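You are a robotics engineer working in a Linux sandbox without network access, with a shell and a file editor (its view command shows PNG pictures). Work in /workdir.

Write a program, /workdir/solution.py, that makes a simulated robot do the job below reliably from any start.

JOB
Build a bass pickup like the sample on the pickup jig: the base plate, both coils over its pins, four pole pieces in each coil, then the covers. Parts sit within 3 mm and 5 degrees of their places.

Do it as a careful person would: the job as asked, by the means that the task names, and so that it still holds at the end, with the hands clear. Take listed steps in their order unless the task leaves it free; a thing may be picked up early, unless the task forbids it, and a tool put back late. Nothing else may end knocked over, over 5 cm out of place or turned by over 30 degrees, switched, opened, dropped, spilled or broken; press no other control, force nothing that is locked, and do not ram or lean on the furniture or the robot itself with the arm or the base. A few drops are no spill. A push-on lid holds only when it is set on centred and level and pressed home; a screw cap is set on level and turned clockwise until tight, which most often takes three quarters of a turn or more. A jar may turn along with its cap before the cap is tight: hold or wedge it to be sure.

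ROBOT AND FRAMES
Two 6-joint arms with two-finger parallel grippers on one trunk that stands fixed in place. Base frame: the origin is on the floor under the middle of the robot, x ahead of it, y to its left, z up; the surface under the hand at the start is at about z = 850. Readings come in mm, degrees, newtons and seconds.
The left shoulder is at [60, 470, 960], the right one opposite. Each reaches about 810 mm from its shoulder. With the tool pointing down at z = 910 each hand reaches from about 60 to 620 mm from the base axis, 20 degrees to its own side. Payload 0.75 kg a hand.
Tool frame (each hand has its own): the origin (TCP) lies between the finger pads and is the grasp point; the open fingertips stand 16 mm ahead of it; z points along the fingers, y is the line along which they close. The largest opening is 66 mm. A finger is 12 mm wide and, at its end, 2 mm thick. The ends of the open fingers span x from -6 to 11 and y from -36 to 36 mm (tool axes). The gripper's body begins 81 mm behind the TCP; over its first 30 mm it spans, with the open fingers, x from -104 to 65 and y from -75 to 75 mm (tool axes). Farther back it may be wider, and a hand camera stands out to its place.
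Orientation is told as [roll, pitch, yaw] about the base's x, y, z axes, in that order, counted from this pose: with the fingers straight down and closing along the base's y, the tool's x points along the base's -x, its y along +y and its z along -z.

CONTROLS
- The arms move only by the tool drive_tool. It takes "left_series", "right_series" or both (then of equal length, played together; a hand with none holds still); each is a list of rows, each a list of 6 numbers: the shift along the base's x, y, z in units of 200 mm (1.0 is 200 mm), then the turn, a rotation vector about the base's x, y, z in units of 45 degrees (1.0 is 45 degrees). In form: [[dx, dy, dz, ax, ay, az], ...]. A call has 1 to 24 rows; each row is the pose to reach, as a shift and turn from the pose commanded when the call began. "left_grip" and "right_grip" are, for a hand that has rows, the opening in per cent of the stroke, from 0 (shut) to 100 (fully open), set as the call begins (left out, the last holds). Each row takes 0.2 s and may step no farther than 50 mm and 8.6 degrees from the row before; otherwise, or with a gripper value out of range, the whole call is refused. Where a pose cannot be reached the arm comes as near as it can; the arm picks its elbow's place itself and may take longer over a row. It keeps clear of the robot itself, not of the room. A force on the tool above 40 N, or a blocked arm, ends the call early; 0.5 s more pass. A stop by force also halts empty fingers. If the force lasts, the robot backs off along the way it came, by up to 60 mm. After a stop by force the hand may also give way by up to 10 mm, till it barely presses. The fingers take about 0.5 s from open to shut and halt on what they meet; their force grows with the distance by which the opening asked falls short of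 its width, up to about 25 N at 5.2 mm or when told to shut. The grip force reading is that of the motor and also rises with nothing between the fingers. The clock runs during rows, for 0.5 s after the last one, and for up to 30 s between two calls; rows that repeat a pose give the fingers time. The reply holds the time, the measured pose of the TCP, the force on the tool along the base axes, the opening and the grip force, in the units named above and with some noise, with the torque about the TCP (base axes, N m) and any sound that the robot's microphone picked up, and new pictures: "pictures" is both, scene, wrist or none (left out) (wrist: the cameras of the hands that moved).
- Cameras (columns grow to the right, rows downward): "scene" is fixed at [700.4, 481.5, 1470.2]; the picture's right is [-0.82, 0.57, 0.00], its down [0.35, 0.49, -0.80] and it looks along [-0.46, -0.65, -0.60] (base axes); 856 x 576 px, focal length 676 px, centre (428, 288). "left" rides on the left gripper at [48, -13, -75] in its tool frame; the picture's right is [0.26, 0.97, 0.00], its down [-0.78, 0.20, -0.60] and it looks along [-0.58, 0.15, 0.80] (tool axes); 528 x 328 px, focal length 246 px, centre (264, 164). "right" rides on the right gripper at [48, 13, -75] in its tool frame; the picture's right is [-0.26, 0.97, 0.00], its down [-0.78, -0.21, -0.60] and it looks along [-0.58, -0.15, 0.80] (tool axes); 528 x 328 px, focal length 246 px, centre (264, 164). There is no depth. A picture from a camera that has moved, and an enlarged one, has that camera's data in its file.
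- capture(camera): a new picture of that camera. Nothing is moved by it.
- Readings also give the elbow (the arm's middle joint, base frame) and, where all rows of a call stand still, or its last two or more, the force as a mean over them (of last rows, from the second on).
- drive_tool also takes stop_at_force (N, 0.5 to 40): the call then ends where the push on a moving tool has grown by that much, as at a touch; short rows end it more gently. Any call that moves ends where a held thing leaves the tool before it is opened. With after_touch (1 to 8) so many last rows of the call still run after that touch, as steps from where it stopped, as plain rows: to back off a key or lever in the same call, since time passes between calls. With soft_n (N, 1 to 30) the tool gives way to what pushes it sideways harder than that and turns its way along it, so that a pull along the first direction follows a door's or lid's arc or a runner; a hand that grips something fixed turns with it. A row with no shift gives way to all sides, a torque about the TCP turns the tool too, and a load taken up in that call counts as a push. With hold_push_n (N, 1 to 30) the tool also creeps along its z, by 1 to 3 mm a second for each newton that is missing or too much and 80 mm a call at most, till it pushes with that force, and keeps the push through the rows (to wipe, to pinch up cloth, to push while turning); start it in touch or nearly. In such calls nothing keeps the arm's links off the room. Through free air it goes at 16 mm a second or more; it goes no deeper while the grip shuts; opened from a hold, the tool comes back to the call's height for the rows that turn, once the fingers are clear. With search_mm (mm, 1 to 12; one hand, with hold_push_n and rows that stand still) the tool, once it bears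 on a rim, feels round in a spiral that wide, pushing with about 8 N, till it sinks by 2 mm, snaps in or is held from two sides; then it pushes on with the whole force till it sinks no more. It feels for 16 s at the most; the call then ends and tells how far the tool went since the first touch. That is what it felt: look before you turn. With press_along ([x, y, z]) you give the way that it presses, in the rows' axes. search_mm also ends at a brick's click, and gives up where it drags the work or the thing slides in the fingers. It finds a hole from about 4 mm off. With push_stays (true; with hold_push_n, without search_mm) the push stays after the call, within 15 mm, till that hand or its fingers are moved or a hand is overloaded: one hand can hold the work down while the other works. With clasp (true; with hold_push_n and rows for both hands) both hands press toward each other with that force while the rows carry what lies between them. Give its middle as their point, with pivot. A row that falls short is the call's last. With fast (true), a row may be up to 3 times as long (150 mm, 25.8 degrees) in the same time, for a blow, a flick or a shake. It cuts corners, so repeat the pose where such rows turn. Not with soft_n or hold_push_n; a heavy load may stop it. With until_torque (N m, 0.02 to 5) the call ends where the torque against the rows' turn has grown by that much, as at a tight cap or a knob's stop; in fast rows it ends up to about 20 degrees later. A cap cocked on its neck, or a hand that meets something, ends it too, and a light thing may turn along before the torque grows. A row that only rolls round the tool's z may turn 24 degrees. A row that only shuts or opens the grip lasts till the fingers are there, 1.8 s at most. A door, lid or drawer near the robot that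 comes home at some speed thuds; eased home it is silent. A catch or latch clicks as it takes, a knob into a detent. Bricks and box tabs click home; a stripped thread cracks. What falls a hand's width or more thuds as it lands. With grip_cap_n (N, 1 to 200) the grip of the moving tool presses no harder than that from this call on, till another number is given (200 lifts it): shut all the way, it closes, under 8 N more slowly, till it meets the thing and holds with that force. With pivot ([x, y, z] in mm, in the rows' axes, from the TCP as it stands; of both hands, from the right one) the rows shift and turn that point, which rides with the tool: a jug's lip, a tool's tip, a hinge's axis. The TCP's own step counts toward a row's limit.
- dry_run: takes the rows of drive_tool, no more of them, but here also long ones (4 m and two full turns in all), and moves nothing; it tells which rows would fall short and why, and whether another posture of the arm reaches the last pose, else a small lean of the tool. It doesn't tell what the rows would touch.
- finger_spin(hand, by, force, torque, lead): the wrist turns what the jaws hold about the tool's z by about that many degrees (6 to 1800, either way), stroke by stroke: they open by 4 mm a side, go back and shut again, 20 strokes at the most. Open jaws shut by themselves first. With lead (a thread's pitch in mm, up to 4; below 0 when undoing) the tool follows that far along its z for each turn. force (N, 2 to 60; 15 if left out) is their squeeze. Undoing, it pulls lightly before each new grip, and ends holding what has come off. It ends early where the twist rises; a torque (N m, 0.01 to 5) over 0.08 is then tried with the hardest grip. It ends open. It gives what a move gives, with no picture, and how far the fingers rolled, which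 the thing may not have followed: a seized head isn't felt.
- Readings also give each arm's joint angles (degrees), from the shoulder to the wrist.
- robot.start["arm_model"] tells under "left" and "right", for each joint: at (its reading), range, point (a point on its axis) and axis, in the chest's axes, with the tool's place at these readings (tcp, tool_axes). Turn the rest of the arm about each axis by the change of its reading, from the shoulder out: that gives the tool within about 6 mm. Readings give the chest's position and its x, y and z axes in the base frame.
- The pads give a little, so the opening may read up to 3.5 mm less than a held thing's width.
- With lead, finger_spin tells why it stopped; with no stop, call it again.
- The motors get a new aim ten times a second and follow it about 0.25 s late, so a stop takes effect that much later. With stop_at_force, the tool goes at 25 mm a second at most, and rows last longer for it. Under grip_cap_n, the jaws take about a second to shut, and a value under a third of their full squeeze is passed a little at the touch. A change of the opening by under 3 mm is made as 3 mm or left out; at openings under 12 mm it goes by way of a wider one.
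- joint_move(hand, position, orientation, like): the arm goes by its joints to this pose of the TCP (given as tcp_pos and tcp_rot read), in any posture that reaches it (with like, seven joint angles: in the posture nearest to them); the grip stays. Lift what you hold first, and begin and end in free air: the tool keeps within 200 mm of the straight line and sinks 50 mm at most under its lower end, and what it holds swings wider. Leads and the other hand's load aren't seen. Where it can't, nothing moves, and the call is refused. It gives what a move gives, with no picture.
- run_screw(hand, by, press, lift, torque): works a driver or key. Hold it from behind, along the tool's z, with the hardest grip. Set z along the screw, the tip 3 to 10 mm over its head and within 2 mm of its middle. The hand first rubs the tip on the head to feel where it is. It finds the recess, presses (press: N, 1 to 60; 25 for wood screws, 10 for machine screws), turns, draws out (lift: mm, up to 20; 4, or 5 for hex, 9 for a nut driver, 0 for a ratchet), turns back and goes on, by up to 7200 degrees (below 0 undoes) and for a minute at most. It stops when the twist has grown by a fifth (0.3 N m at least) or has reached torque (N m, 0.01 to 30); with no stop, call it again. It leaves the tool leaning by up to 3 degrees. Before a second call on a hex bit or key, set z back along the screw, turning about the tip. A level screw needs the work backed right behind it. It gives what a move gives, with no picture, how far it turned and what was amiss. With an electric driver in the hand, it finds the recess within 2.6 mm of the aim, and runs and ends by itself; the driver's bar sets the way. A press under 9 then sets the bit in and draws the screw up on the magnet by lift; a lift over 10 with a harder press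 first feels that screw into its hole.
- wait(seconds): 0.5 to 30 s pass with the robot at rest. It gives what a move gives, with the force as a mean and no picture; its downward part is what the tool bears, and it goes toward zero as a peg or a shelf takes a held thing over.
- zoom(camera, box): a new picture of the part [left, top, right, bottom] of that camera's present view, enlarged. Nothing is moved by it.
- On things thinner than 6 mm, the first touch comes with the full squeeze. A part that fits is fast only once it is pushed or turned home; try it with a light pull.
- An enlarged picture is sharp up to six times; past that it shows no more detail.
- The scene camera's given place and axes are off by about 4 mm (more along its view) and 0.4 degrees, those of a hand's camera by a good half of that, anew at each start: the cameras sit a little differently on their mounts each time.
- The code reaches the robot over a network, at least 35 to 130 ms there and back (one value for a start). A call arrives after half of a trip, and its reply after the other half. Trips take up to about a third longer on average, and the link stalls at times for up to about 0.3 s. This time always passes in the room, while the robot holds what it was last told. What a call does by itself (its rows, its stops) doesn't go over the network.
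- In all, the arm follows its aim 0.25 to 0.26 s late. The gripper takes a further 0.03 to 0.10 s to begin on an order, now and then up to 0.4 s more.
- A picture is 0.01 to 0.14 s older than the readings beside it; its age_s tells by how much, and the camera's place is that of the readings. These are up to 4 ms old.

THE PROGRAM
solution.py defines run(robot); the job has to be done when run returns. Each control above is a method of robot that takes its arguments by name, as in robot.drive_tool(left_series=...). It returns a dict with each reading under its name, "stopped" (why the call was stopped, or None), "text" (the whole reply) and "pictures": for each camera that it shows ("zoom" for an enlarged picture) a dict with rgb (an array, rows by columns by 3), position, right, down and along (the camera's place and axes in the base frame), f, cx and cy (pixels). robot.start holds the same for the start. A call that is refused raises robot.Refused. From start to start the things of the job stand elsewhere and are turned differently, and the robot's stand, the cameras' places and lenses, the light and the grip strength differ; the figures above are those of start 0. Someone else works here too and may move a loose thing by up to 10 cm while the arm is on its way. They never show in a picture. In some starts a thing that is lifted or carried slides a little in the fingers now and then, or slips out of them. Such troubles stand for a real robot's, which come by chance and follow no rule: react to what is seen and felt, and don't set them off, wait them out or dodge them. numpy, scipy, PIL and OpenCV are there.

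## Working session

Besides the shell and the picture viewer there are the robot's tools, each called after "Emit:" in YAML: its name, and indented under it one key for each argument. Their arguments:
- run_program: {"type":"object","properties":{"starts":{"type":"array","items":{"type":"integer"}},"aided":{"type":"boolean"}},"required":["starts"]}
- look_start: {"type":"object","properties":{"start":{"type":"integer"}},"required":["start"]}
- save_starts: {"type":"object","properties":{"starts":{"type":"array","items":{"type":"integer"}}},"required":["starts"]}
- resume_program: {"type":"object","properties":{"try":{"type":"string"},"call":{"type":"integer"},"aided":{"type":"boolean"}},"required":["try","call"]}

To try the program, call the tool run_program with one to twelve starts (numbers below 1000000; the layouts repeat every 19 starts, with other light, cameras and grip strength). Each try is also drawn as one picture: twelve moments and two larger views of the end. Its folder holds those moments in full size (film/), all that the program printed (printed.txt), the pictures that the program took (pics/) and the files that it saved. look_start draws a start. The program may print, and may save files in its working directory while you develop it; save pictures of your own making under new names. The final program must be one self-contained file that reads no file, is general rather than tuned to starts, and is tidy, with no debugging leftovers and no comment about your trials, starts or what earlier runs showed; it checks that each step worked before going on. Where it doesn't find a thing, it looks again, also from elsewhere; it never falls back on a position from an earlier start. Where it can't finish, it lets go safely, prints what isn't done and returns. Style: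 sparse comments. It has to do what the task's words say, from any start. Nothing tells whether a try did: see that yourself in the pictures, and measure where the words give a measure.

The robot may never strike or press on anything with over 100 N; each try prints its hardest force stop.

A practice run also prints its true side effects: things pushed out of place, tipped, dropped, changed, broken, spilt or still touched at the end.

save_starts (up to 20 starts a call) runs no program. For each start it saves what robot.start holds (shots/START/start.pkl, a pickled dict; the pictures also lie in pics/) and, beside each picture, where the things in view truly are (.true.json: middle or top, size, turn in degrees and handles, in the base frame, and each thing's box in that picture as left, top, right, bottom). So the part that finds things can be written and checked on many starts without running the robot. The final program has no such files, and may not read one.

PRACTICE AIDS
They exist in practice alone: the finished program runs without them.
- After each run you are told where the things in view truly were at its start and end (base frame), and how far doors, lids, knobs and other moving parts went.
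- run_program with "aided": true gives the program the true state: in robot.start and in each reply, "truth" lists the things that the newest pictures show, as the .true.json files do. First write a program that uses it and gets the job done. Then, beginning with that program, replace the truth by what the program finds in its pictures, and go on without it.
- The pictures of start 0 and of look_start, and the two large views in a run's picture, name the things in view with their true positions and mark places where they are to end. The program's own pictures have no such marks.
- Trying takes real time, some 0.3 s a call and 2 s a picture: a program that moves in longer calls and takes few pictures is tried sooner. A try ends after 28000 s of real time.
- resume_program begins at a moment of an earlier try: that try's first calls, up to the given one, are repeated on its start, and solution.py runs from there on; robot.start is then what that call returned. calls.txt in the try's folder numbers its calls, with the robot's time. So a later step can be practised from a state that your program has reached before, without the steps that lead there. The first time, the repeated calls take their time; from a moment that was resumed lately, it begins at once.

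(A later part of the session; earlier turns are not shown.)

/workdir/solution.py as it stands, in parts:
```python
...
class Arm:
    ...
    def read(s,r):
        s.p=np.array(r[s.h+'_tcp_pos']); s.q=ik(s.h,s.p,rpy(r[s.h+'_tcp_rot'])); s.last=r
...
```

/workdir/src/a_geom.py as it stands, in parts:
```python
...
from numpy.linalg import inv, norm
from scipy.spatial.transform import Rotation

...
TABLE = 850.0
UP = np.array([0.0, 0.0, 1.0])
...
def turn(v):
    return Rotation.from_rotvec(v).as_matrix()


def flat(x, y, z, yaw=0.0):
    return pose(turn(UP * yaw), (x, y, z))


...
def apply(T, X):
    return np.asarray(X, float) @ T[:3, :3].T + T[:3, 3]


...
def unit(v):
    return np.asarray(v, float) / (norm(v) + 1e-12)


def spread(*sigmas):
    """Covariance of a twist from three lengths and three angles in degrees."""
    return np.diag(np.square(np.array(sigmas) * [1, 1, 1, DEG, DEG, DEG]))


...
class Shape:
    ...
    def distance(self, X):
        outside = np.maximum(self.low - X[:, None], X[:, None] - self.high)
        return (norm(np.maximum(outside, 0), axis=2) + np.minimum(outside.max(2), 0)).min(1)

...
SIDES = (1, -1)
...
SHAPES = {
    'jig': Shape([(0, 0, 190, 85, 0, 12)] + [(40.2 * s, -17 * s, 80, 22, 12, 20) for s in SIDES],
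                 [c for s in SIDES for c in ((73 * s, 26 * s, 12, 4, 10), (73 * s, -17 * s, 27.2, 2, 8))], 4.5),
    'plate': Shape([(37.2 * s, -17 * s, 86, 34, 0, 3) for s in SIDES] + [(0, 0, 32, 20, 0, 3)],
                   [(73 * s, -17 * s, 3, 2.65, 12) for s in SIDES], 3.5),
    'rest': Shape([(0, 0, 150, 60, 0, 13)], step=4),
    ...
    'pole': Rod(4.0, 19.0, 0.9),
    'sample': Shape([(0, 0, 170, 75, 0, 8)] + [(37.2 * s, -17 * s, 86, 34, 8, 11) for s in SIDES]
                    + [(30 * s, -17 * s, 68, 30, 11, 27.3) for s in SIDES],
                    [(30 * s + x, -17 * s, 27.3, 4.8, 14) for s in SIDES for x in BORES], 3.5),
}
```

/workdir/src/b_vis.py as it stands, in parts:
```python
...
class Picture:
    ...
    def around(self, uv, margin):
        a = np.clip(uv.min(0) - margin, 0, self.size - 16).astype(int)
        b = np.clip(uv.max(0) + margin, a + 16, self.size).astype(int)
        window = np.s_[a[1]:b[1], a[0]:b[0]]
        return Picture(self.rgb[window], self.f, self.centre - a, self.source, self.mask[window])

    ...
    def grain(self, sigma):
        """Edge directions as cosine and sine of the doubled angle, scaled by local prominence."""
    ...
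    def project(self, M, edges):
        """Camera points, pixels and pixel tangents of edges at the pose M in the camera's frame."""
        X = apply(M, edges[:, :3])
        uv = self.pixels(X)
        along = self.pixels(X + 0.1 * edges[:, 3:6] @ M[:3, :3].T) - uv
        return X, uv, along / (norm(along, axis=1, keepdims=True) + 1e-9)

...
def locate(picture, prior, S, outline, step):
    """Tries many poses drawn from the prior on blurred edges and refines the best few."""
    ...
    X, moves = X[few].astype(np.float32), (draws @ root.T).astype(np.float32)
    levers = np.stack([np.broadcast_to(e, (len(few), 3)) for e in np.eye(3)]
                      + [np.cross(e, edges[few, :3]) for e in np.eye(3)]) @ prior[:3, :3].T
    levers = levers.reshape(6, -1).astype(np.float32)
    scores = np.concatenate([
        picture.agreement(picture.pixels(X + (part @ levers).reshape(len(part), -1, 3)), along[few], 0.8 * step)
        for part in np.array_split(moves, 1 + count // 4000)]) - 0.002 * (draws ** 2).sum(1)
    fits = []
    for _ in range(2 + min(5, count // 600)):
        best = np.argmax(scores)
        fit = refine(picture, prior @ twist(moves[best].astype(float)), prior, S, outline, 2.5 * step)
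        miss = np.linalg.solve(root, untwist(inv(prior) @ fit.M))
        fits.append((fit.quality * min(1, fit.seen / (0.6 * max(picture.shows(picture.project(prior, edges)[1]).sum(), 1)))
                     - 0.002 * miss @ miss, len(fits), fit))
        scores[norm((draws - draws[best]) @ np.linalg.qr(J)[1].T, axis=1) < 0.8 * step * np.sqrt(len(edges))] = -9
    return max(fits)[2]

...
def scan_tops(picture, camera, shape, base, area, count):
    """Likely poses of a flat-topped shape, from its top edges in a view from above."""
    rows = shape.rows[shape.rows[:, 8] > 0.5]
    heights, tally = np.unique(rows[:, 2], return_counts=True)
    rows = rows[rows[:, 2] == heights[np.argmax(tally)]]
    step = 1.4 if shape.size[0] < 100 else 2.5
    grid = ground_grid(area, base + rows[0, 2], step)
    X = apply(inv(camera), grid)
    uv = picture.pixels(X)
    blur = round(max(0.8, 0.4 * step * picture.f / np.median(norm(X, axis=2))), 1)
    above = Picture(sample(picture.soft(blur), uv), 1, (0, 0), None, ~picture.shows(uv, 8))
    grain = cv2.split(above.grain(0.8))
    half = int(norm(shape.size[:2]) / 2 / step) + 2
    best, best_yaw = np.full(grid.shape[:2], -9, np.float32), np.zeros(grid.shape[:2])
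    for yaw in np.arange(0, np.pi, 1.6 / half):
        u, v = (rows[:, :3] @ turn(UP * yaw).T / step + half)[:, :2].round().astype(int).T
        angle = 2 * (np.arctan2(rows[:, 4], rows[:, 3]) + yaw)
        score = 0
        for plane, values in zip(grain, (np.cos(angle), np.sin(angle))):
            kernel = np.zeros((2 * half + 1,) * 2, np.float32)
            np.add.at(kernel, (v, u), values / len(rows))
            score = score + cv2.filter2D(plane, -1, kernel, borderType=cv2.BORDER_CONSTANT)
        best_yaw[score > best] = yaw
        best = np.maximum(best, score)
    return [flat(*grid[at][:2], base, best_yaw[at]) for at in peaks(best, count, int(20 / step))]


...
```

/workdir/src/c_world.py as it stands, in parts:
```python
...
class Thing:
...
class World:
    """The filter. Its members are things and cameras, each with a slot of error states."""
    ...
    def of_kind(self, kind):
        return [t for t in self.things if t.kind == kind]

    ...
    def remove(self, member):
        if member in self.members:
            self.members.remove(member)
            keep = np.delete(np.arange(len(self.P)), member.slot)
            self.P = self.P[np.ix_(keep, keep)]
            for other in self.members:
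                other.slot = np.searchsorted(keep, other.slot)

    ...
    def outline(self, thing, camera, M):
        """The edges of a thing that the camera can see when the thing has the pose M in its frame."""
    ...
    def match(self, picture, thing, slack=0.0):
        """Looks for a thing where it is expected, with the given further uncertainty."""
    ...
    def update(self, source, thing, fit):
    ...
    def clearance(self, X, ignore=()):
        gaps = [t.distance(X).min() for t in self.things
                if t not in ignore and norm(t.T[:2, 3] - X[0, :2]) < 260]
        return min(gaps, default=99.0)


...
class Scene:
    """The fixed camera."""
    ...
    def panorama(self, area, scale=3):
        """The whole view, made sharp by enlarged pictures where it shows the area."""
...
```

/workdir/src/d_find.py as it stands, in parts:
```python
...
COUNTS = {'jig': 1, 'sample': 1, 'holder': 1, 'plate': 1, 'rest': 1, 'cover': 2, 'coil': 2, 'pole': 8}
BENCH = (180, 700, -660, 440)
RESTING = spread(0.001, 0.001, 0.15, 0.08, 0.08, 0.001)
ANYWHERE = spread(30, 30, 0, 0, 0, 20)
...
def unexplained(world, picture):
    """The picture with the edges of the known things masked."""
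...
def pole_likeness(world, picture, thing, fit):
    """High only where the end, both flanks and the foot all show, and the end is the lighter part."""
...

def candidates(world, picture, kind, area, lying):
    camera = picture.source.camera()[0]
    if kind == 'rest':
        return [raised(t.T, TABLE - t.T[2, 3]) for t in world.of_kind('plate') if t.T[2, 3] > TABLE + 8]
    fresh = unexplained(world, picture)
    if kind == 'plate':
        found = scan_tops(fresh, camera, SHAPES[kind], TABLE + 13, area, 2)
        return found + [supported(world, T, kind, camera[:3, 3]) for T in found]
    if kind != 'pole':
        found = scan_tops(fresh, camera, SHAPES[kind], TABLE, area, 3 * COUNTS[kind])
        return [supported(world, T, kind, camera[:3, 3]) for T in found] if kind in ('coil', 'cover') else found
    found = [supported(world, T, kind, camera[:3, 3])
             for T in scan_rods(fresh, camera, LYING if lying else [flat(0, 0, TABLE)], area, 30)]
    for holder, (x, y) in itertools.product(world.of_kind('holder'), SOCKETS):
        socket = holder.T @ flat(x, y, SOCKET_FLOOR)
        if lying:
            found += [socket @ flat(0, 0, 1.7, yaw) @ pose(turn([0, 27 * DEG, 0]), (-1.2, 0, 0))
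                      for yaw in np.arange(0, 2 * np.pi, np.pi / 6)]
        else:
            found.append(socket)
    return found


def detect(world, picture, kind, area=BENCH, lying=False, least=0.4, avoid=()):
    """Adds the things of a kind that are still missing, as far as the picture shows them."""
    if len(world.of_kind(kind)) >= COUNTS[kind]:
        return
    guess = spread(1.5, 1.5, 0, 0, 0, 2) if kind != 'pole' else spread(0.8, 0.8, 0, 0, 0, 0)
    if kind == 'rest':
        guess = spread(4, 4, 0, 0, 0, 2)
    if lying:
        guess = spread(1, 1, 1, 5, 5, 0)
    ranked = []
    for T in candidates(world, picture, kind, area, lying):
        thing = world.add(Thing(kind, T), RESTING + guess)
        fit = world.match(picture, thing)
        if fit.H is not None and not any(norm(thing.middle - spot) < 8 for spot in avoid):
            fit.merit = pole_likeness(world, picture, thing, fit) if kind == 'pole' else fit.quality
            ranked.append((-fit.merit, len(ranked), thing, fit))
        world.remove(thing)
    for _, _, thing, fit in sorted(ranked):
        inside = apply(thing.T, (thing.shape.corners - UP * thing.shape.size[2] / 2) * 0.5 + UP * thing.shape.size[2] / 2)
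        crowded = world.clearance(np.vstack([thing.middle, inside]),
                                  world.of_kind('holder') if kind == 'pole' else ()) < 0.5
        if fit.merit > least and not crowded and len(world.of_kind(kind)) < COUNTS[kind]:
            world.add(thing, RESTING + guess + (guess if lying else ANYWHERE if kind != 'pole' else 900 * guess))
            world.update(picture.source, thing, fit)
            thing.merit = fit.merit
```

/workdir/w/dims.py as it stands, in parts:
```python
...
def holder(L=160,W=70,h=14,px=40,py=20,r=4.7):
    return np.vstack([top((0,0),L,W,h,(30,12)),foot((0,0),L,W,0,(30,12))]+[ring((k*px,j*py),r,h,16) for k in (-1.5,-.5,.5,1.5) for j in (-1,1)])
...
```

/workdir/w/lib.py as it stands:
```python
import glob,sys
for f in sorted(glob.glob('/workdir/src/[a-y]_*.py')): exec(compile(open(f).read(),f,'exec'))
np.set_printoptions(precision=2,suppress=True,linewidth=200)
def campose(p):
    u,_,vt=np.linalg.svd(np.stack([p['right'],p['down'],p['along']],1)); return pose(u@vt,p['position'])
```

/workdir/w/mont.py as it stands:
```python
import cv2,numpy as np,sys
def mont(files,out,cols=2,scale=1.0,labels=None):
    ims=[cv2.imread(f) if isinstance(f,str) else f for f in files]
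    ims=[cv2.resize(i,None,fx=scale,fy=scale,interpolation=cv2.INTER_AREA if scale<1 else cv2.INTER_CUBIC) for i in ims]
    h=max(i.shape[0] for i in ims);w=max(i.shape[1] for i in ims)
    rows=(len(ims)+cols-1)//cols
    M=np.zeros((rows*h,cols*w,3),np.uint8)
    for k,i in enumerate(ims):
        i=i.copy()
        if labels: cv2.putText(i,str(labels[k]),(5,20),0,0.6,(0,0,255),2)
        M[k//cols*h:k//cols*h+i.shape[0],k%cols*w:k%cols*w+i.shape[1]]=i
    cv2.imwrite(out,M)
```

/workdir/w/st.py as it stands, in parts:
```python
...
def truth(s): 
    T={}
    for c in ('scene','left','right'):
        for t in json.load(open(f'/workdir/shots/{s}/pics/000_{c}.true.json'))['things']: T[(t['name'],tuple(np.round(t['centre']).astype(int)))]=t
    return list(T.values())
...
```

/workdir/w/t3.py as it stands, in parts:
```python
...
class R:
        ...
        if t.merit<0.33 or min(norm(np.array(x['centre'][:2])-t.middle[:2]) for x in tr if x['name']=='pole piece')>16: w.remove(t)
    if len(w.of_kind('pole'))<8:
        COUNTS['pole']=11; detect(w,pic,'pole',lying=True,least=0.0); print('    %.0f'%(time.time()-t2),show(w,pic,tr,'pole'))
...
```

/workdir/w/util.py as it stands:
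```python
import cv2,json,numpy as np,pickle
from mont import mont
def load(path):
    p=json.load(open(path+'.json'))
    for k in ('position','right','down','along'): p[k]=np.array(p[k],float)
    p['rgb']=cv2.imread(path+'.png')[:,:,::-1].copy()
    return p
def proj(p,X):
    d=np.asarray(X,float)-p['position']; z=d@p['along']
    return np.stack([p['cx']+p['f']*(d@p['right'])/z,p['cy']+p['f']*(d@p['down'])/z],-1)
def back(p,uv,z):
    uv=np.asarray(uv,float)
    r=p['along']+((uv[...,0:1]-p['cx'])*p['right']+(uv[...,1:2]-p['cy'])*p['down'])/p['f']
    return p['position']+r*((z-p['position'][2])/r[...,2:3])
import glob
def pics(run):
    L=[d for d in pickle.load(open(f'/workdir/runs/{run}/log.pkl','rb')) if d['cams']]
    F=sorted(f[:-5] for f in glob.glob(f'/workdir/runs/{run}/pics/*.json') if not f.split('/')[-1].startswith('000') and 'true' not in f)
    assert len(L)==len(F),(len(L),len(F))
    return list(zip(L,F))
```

```bash
cd /workdir/src; python3 - <<'E'
s=open('b_vis.py').read()
a=s.index("    grain = cv2.split(above.grain(0.8))"); b=s.index("        best_yaw[score > best] = yaw")
s=s[:a]+'''    half = int(norm(shape.size[:2]) / 2 / step) + 2
    padded = [fft.next_fast_len(n + half) for n in grid.shape[:2]]
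    spectrum = fft.fft2(above.grain(0.8).view(np.complex64)[..., 0], padded)
    best, best_yaw = np.full(grid.shape[:2], -9, np.float32), np.zeros(grid.shape[:2])
    for yaw in np.arange(0, np.pi, 1.6 / half):
        u, v = (rows[:, :3] @ turn(UP * yaw).T / step)[:, :2].round().astype(int).T
        kernel = np.zeros(padded, np.complex64)
        np.add.at(kernel, (-v, -u), np.exp(-2j * (np.arctan2(rows[:, 4], rows[:, 3]) + yaw)) / len(rows))
        score = fft.ifft2(spectrum * fft.fft2(kernel)).real[:grid.shape[0], :grid.shape[1]]
'''+s[b:]
s=s.replace("    for _ in range(2 + min(5, count // 600)):","    for _ in range(1 + min(6, count // 300)):")
open('b_vis.py','w').write(s)
s=open('a_geom.py').read()
s=s.replace("from scipy.spatial","from scipy import fft\nfrom scipy.spatial")
s=s.replace("Shape([(0, 0, 170, 75, 0, 8)] +","Shape([(0, 0, 170, 75, 0, 8), (0, 39.5, 100, 3, 0, 55)] +").replace("\n                    + [(30 * s, -17 * s, 68, 30, 11, 27.3) for s in SIDES],","\n                    + [(30 * s, -17 * s, 68, 30, 11, 27.3) for s in SIDES],")
open('a_geom.py','w').write(s)
s=open('d_find.py').read()
s=s.replace("""def candidates(world, picture, kind, area, lying):
    camera = picture.source.camera()[0]
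""","""def candidates(world, fresh, kind, area, lying):
    camera = fresh.source.camera()[0]
""").replace("    fresh = unexplained(world, picture)\n    if kind == 'plate':","""    if kind == 'sample':
        return [T @ flat(0, 0, 0, yaw) for T in scan_tops(fresh, camera, SHAPES[kind], TABLE, area, 6) for yaw in (0, np.pi)]
    if kind == 'plate':""")
a=s.index("    ranked = []")
s=s[:a]+'''    fresh, camera = unexplained(world, picture), picture.source.camera()[0]
    ranked = []
    for T in candidates(world, fresh, kind, area, lying):
        thing = world.add(Thing(kind, T), RESTING + guess)
        fit = world.match(fresh if kind == 'pole' else picture, thing)
        world.remove(thing)
        if fit.H is not None and not any(norm(thing.middle - spot) < 8 for spot in avoid):
            merit = fit.quality
            if kind == 'pole':
                merit = pole_likeness(world, fresh, thing, fit) + 0.08 * (not lying and in_holder(world, thing))
            ranked.append((-merit, len(ranked), thing, fit))
    for merit, _, thing, fit in sorted(ranked):
        core = thing.middle + (apply(thing.T, thing.shape.corners) - thing.middle) * 0.5
        crowded = world.clearance(np.vstack([thing.middle, core]), world.of_kind('holder') if kind == 'pole' else ()) < 0.5
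        ray = unit(thing.middle - camera[:3, 3])
        double = any(norm(np.cross(ray, other.middle - thing.middle)) < 10 for other in world.of_kind(kind))
        if -merit > least and not crowded and not double and len(world.of_kind(kind)) < COUNTS[kind]:
            world.add(thing, RESTING + guess + (guess if lying else ANYWHERE if kind != 'pole' else 900 * guess))
            world.update(picture.source, thing, fit)
            thing.merit = -merit


def in_holder(world, thing):
    return any(holder.distance(thing.T[None, :3, 3])[0] < -2 for holder in world.of_kind('holder'))
'''
open('d_find.py','w').write(s)
E
cd ../w; export OMP_NUM_THREADS=1 OPENBLAS_NUM_THREADS=1; sed -i "s/if len(w.of_kind('pole'))<8:/if 1:/" t3.py; python3 t3.py 0 1 2 3 4 > o1.txt 2>&1 & python3 t3.py 5 6 7 8 12; wait; cat o1.txt
```

```text
5 14 21 jig 0.57 sample 0.42 holder 0.69 plate 0.60 rest 0.51 cover 0.66 0.65 coil 0.66 0.65 
    pole 0.57 0.56 0.55 0.52 0.52 0.52 0.51 0.46 0.45 (FALSE 613,-261,859)0.29 (FALSE 669,-189,859)0.19 (FALSE 600,-382,859)0.18
    41 pole 0.57 0.56 0.55 0.52 0.52 0.52 0.51 0.46 0.45 (FALSE 592,-304,859)0.36L (FALSE 637,-200,848)0.35L
6 13 15 jig 0.62 sample 0.43 holder 0.69 plate 0.65 rest 0.52 cover 0.70 0.66 coil 0.71 0.69 
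    pole 0.60 0.59 0.56 0.55 0.50 0.47 0.47 0.47 (FALSE 672,-284,859)0.21 (FALSE 222,-570,859)0.19 (FALSE 503,135,867)0.16 (FALSE 291,78,859)0.13
    36 pole 0.60 0.59 0.56 0.55 0.50 0.47 0.47 0.47 (FALSE 563,44,853)0.26L (FALSE 323,82,853)0.24L (FALSE 278,-57,853)0.23L
7 20 27 jig 0.57 sample 0.39 holder 0.65 plate 0.57 rest 0.49 cover 0.58 0.57 coil 0.70 0.67 
    pole 0.48 0.48 0.46 0.44 0.40 0.27 (FALSE 652,-281,859)0.25 0.23 (FALSE 521,-213,859)0.18 0.17 (FALSE 567,-362,859)0.17 (FALSE 666,-276,859)0.17
    53 pole 0.48 0.48 0.46 0.44 0.40 0.34L (FALSE 604,-226,853)0.33L (FALSE 647,-83,853)0.32L 0.32L 0.31L (FALSE 635,-149,856)0.31L
8 23 45 jig 0.61 sample 0.44 holder 0.68 plate 0.63 rest 0.54 cover 0.68 0.68 coil 0.70 0.70 
    pole 0.60 0.60 0.60 0.57 0.57 0.42 0.35 0.34 (FALSE 675,-232,859)0.19 (FALSE 207,-567,859)0.15 (FALSE 683,-208,859)0.15 (FALSE 412,79,859)0.13
    62 pole 0.60 0.60 0.60 0.57 0.57 0.42 0.35 0.34 (FALSE 512,146,867)0.26L (FALSE 670,-239,854)0.26L (FALSE 321,89,854)0.21L
12 12 16 jig 0.61 sample 0.46 holder 0.69 plate 0.62 rest 0.50 cover 0.70 0.69 coil 0.70 0.69 
    pole 0.49 0.49 0.46 0.44 0.43 0.42 0.41 0.25 (FALSE 674,-11,859)0.17 (FALSE 404,97,867)0.17 (FALSE 505,334,859)0.15 (FALSE 607,-159,859)0.15
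    39 pole 0.49 0.49 0.46 0.44 0.43 0.42 0.41 (FALSE 630,293,854)0.32L (FALSE 255,-455,853)0.32L (FALSE 539,359,853)0.30L (FALSE 653,276,854)0.30L
0 13 18 jig 0.56 sample 0.44 holder 0.70 plate 0.60 rest 0.56 cover 0.68 0.67 coil 0.66 0.64 
    pole 0.58 0.56 0.56 0.55 0.55 0.54 0.53 0.52 0.33 (FALSE 630,-620,859)0.27 (FALSE 659,-312,859)0.26 (FALSE 687,-203,859)0.22
    41 pole 0.58 0.56 0.56 0.55 0.55 0.54 0.53 0.52 0.33 (FALSE 645,-354,851)0.39L (FALSE 692,-193,857)0.37L
1 15 16 jig 0.61 sample 0.42 holder 0.68 plate 0.64 rest 0.53 cover 0.68 0.66 coil 0.71 0.71 
    pole 0.65 0.60 0.58 0.58 0.58 0.45 0.45 0.43 (FALSE 684,-244,859)0.24 (FALSE 684,-244,859)0.24 (FALSE 684,-244,859)0.24 (FALSE 666,-343,859)0.24
    36 pole 0.65 0.60 0.58 0.58 0.58 0.45 0.45 0.43 (FALSE 670,-333,848)0.39L (FALSE 678,-323,860)0.34L (FALSE 661,-352,853)0.31L
2 22 28 jig 0.61 sample 0.43 holder 0.70 plate 0.63 rest 0.57 cover 0.62 0.60 coil 0.68 0.67 
    pole 0.60 0.60 0.59 0.57 0.52 0.52 0.44 0.43 (FALSE 638,-44,859)0.26 (FALSE 610,-168,859)0.25 (FALSE 635,-201,859)0.24 (FALSE 635,-201,859)0.24
    59 pole 0.60 0.60 0.59 0.57 0.52 0.52 0.44 0.43 (FALSE 579,-279,853)0.35L (FALSE 596,-509,853)0.29L (FALSE 592,-179,853)0.28L
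3 23 38 jig 0.60 sample 0.44 holder 0.68 plate 0.60 rest 0.49 cover 0.68 0.68 coil 0.72 0.71 
    pole 0.55 0.54 0.52 0.51 0.43 0.35 0.28 0.25 (FALSE 668,-200,859)0.24 (FALSE 640,-141,859)0.23 (FALSE 668,-122,859)0.16 (FALSE 565,40,859)0.16
    59 pole 0.55 0.54 0.52 0.51 0.43 0.35 0.41L 0.38L (FALSE 630,-189,852)0.36L (FALSE 596,-275,855)0.35L (FALSE 644,-150,852)0.34L
4 12 17 jig 0.59 sample 0.42 holder 0.70 plate 0.61 rest 0.52 cover 0.72 0.69 coil 0.67 0.66 
    pole 0.60 0.60 0.57 0.56 0.55 0.54 0.46 (FALSE 682,-298,859)0.24 (FALSE 660,-262,859)0.22 (FALSE 632,-303,859)0.21 (FALSE 679,-307,859)0.19 (FALSE 641,-114,859)0.19
    42 pole 0.60 0.60 0.57 0.56 0.55 0.54 0.46 (FALSE 620,-390,854)0.31L (FALSE 633,-289,854)0.29L (FALSE 681,-136,854)0.28L (FALSE 268,-405,854)0.24L
```

```bash
cd /workdir/src; python3 - <<'E'
s=open('d_find.py').read()
s=s.replace("""        thing = world.add(Thing(kind, T), RESTING + guess)
        fit = world.match(fresh if kind == 'pole' else picture, thing)
        world.remove(thing)
""","""        thing, M = Thing(kind, T), inv(camera) @ T
        depth = np.r_[inv(M)[:3, 3], 0, 0, 0] * 0.008
        fit = locate(fresh if kind == 'pole' else picture, M, guess + np.outer(depth, depth) + spread(0.1, 0.1, 0.1, 0.4, 0.4, 0.1),
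                     lambda at: world.outline(thing, camera, at), 0.5 if kind == 'pole' else 1.0)
""")
open('d_find.py','w').write(s)
E
cd ../w; cat > t5.py <<'E'
from t3 import *
s=4
r=R(f'008_start{s}'); w=World(); sc=Scene(r,w); pic=sc.panorama(BENCH); tr=truth(s)
for k in ('holder','plate','rest'): detect(w,pic,k,area=(250,620,-150,260),least=.3)
fresh=unexplained(w,pic); camera=sc.T; ims=[]
for T in candidates(w,fresh,'pole',(410,470,0,50),True)[:6]:
    thing=Thing('pole',T); M=inv(camera)@T
    fit=locate(fresh,M,spread(1,1,1,5,5,.1),lambda at:w.outline(thing,camera,at),.5)
    print(thing.middle,T[:3,2],fit.quality,fit.seen,pole_likeness(w,fresh,thing,fit))
    _,uv,_=pic.project(fit.M,w.outline(thing,camera,fit.M)); c=fresh.around(uv,25); im=c.rgb[:,:,::-1].copy(); im[c.mask]//=2
    im=cv2.resize(im,None,fx=4,fy=4,interpolation=cv2.INTER_CUBIC)
    for u in uv+c.centre-pic.centre: cv2.circle(im,tuple(np.int32((u+.5)*4).tolist()),2,(0,0,255),-1)
    ims.append(im)
from mont import mont
mont(ims,'m0.png',3)
E
python3 t5.py
```

```text
[443.  35. 854.] [-0.71  0.71  0.  ] 0.3773254738343466 37 0.3564186109169105
[411.  20. 854.] [0. 1. 0.] 0.26816895852888833 44 0.12614757041544597
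[411.  35. 854.] [0. 1. 0.] 0.25444604147815375 44 0.08237400070076681
[411.  10. 854.] [0. 1. 0.] 0.25533737640584747 44 0.10685158834126118
[412.  48. 854.] [0. 1. 0.] 0.24401803540892544 44 0.08118178586519172
[411.   2. 854.] [0. 1. 0.] 0.19027416579947462 44 0.07402123953945047
```

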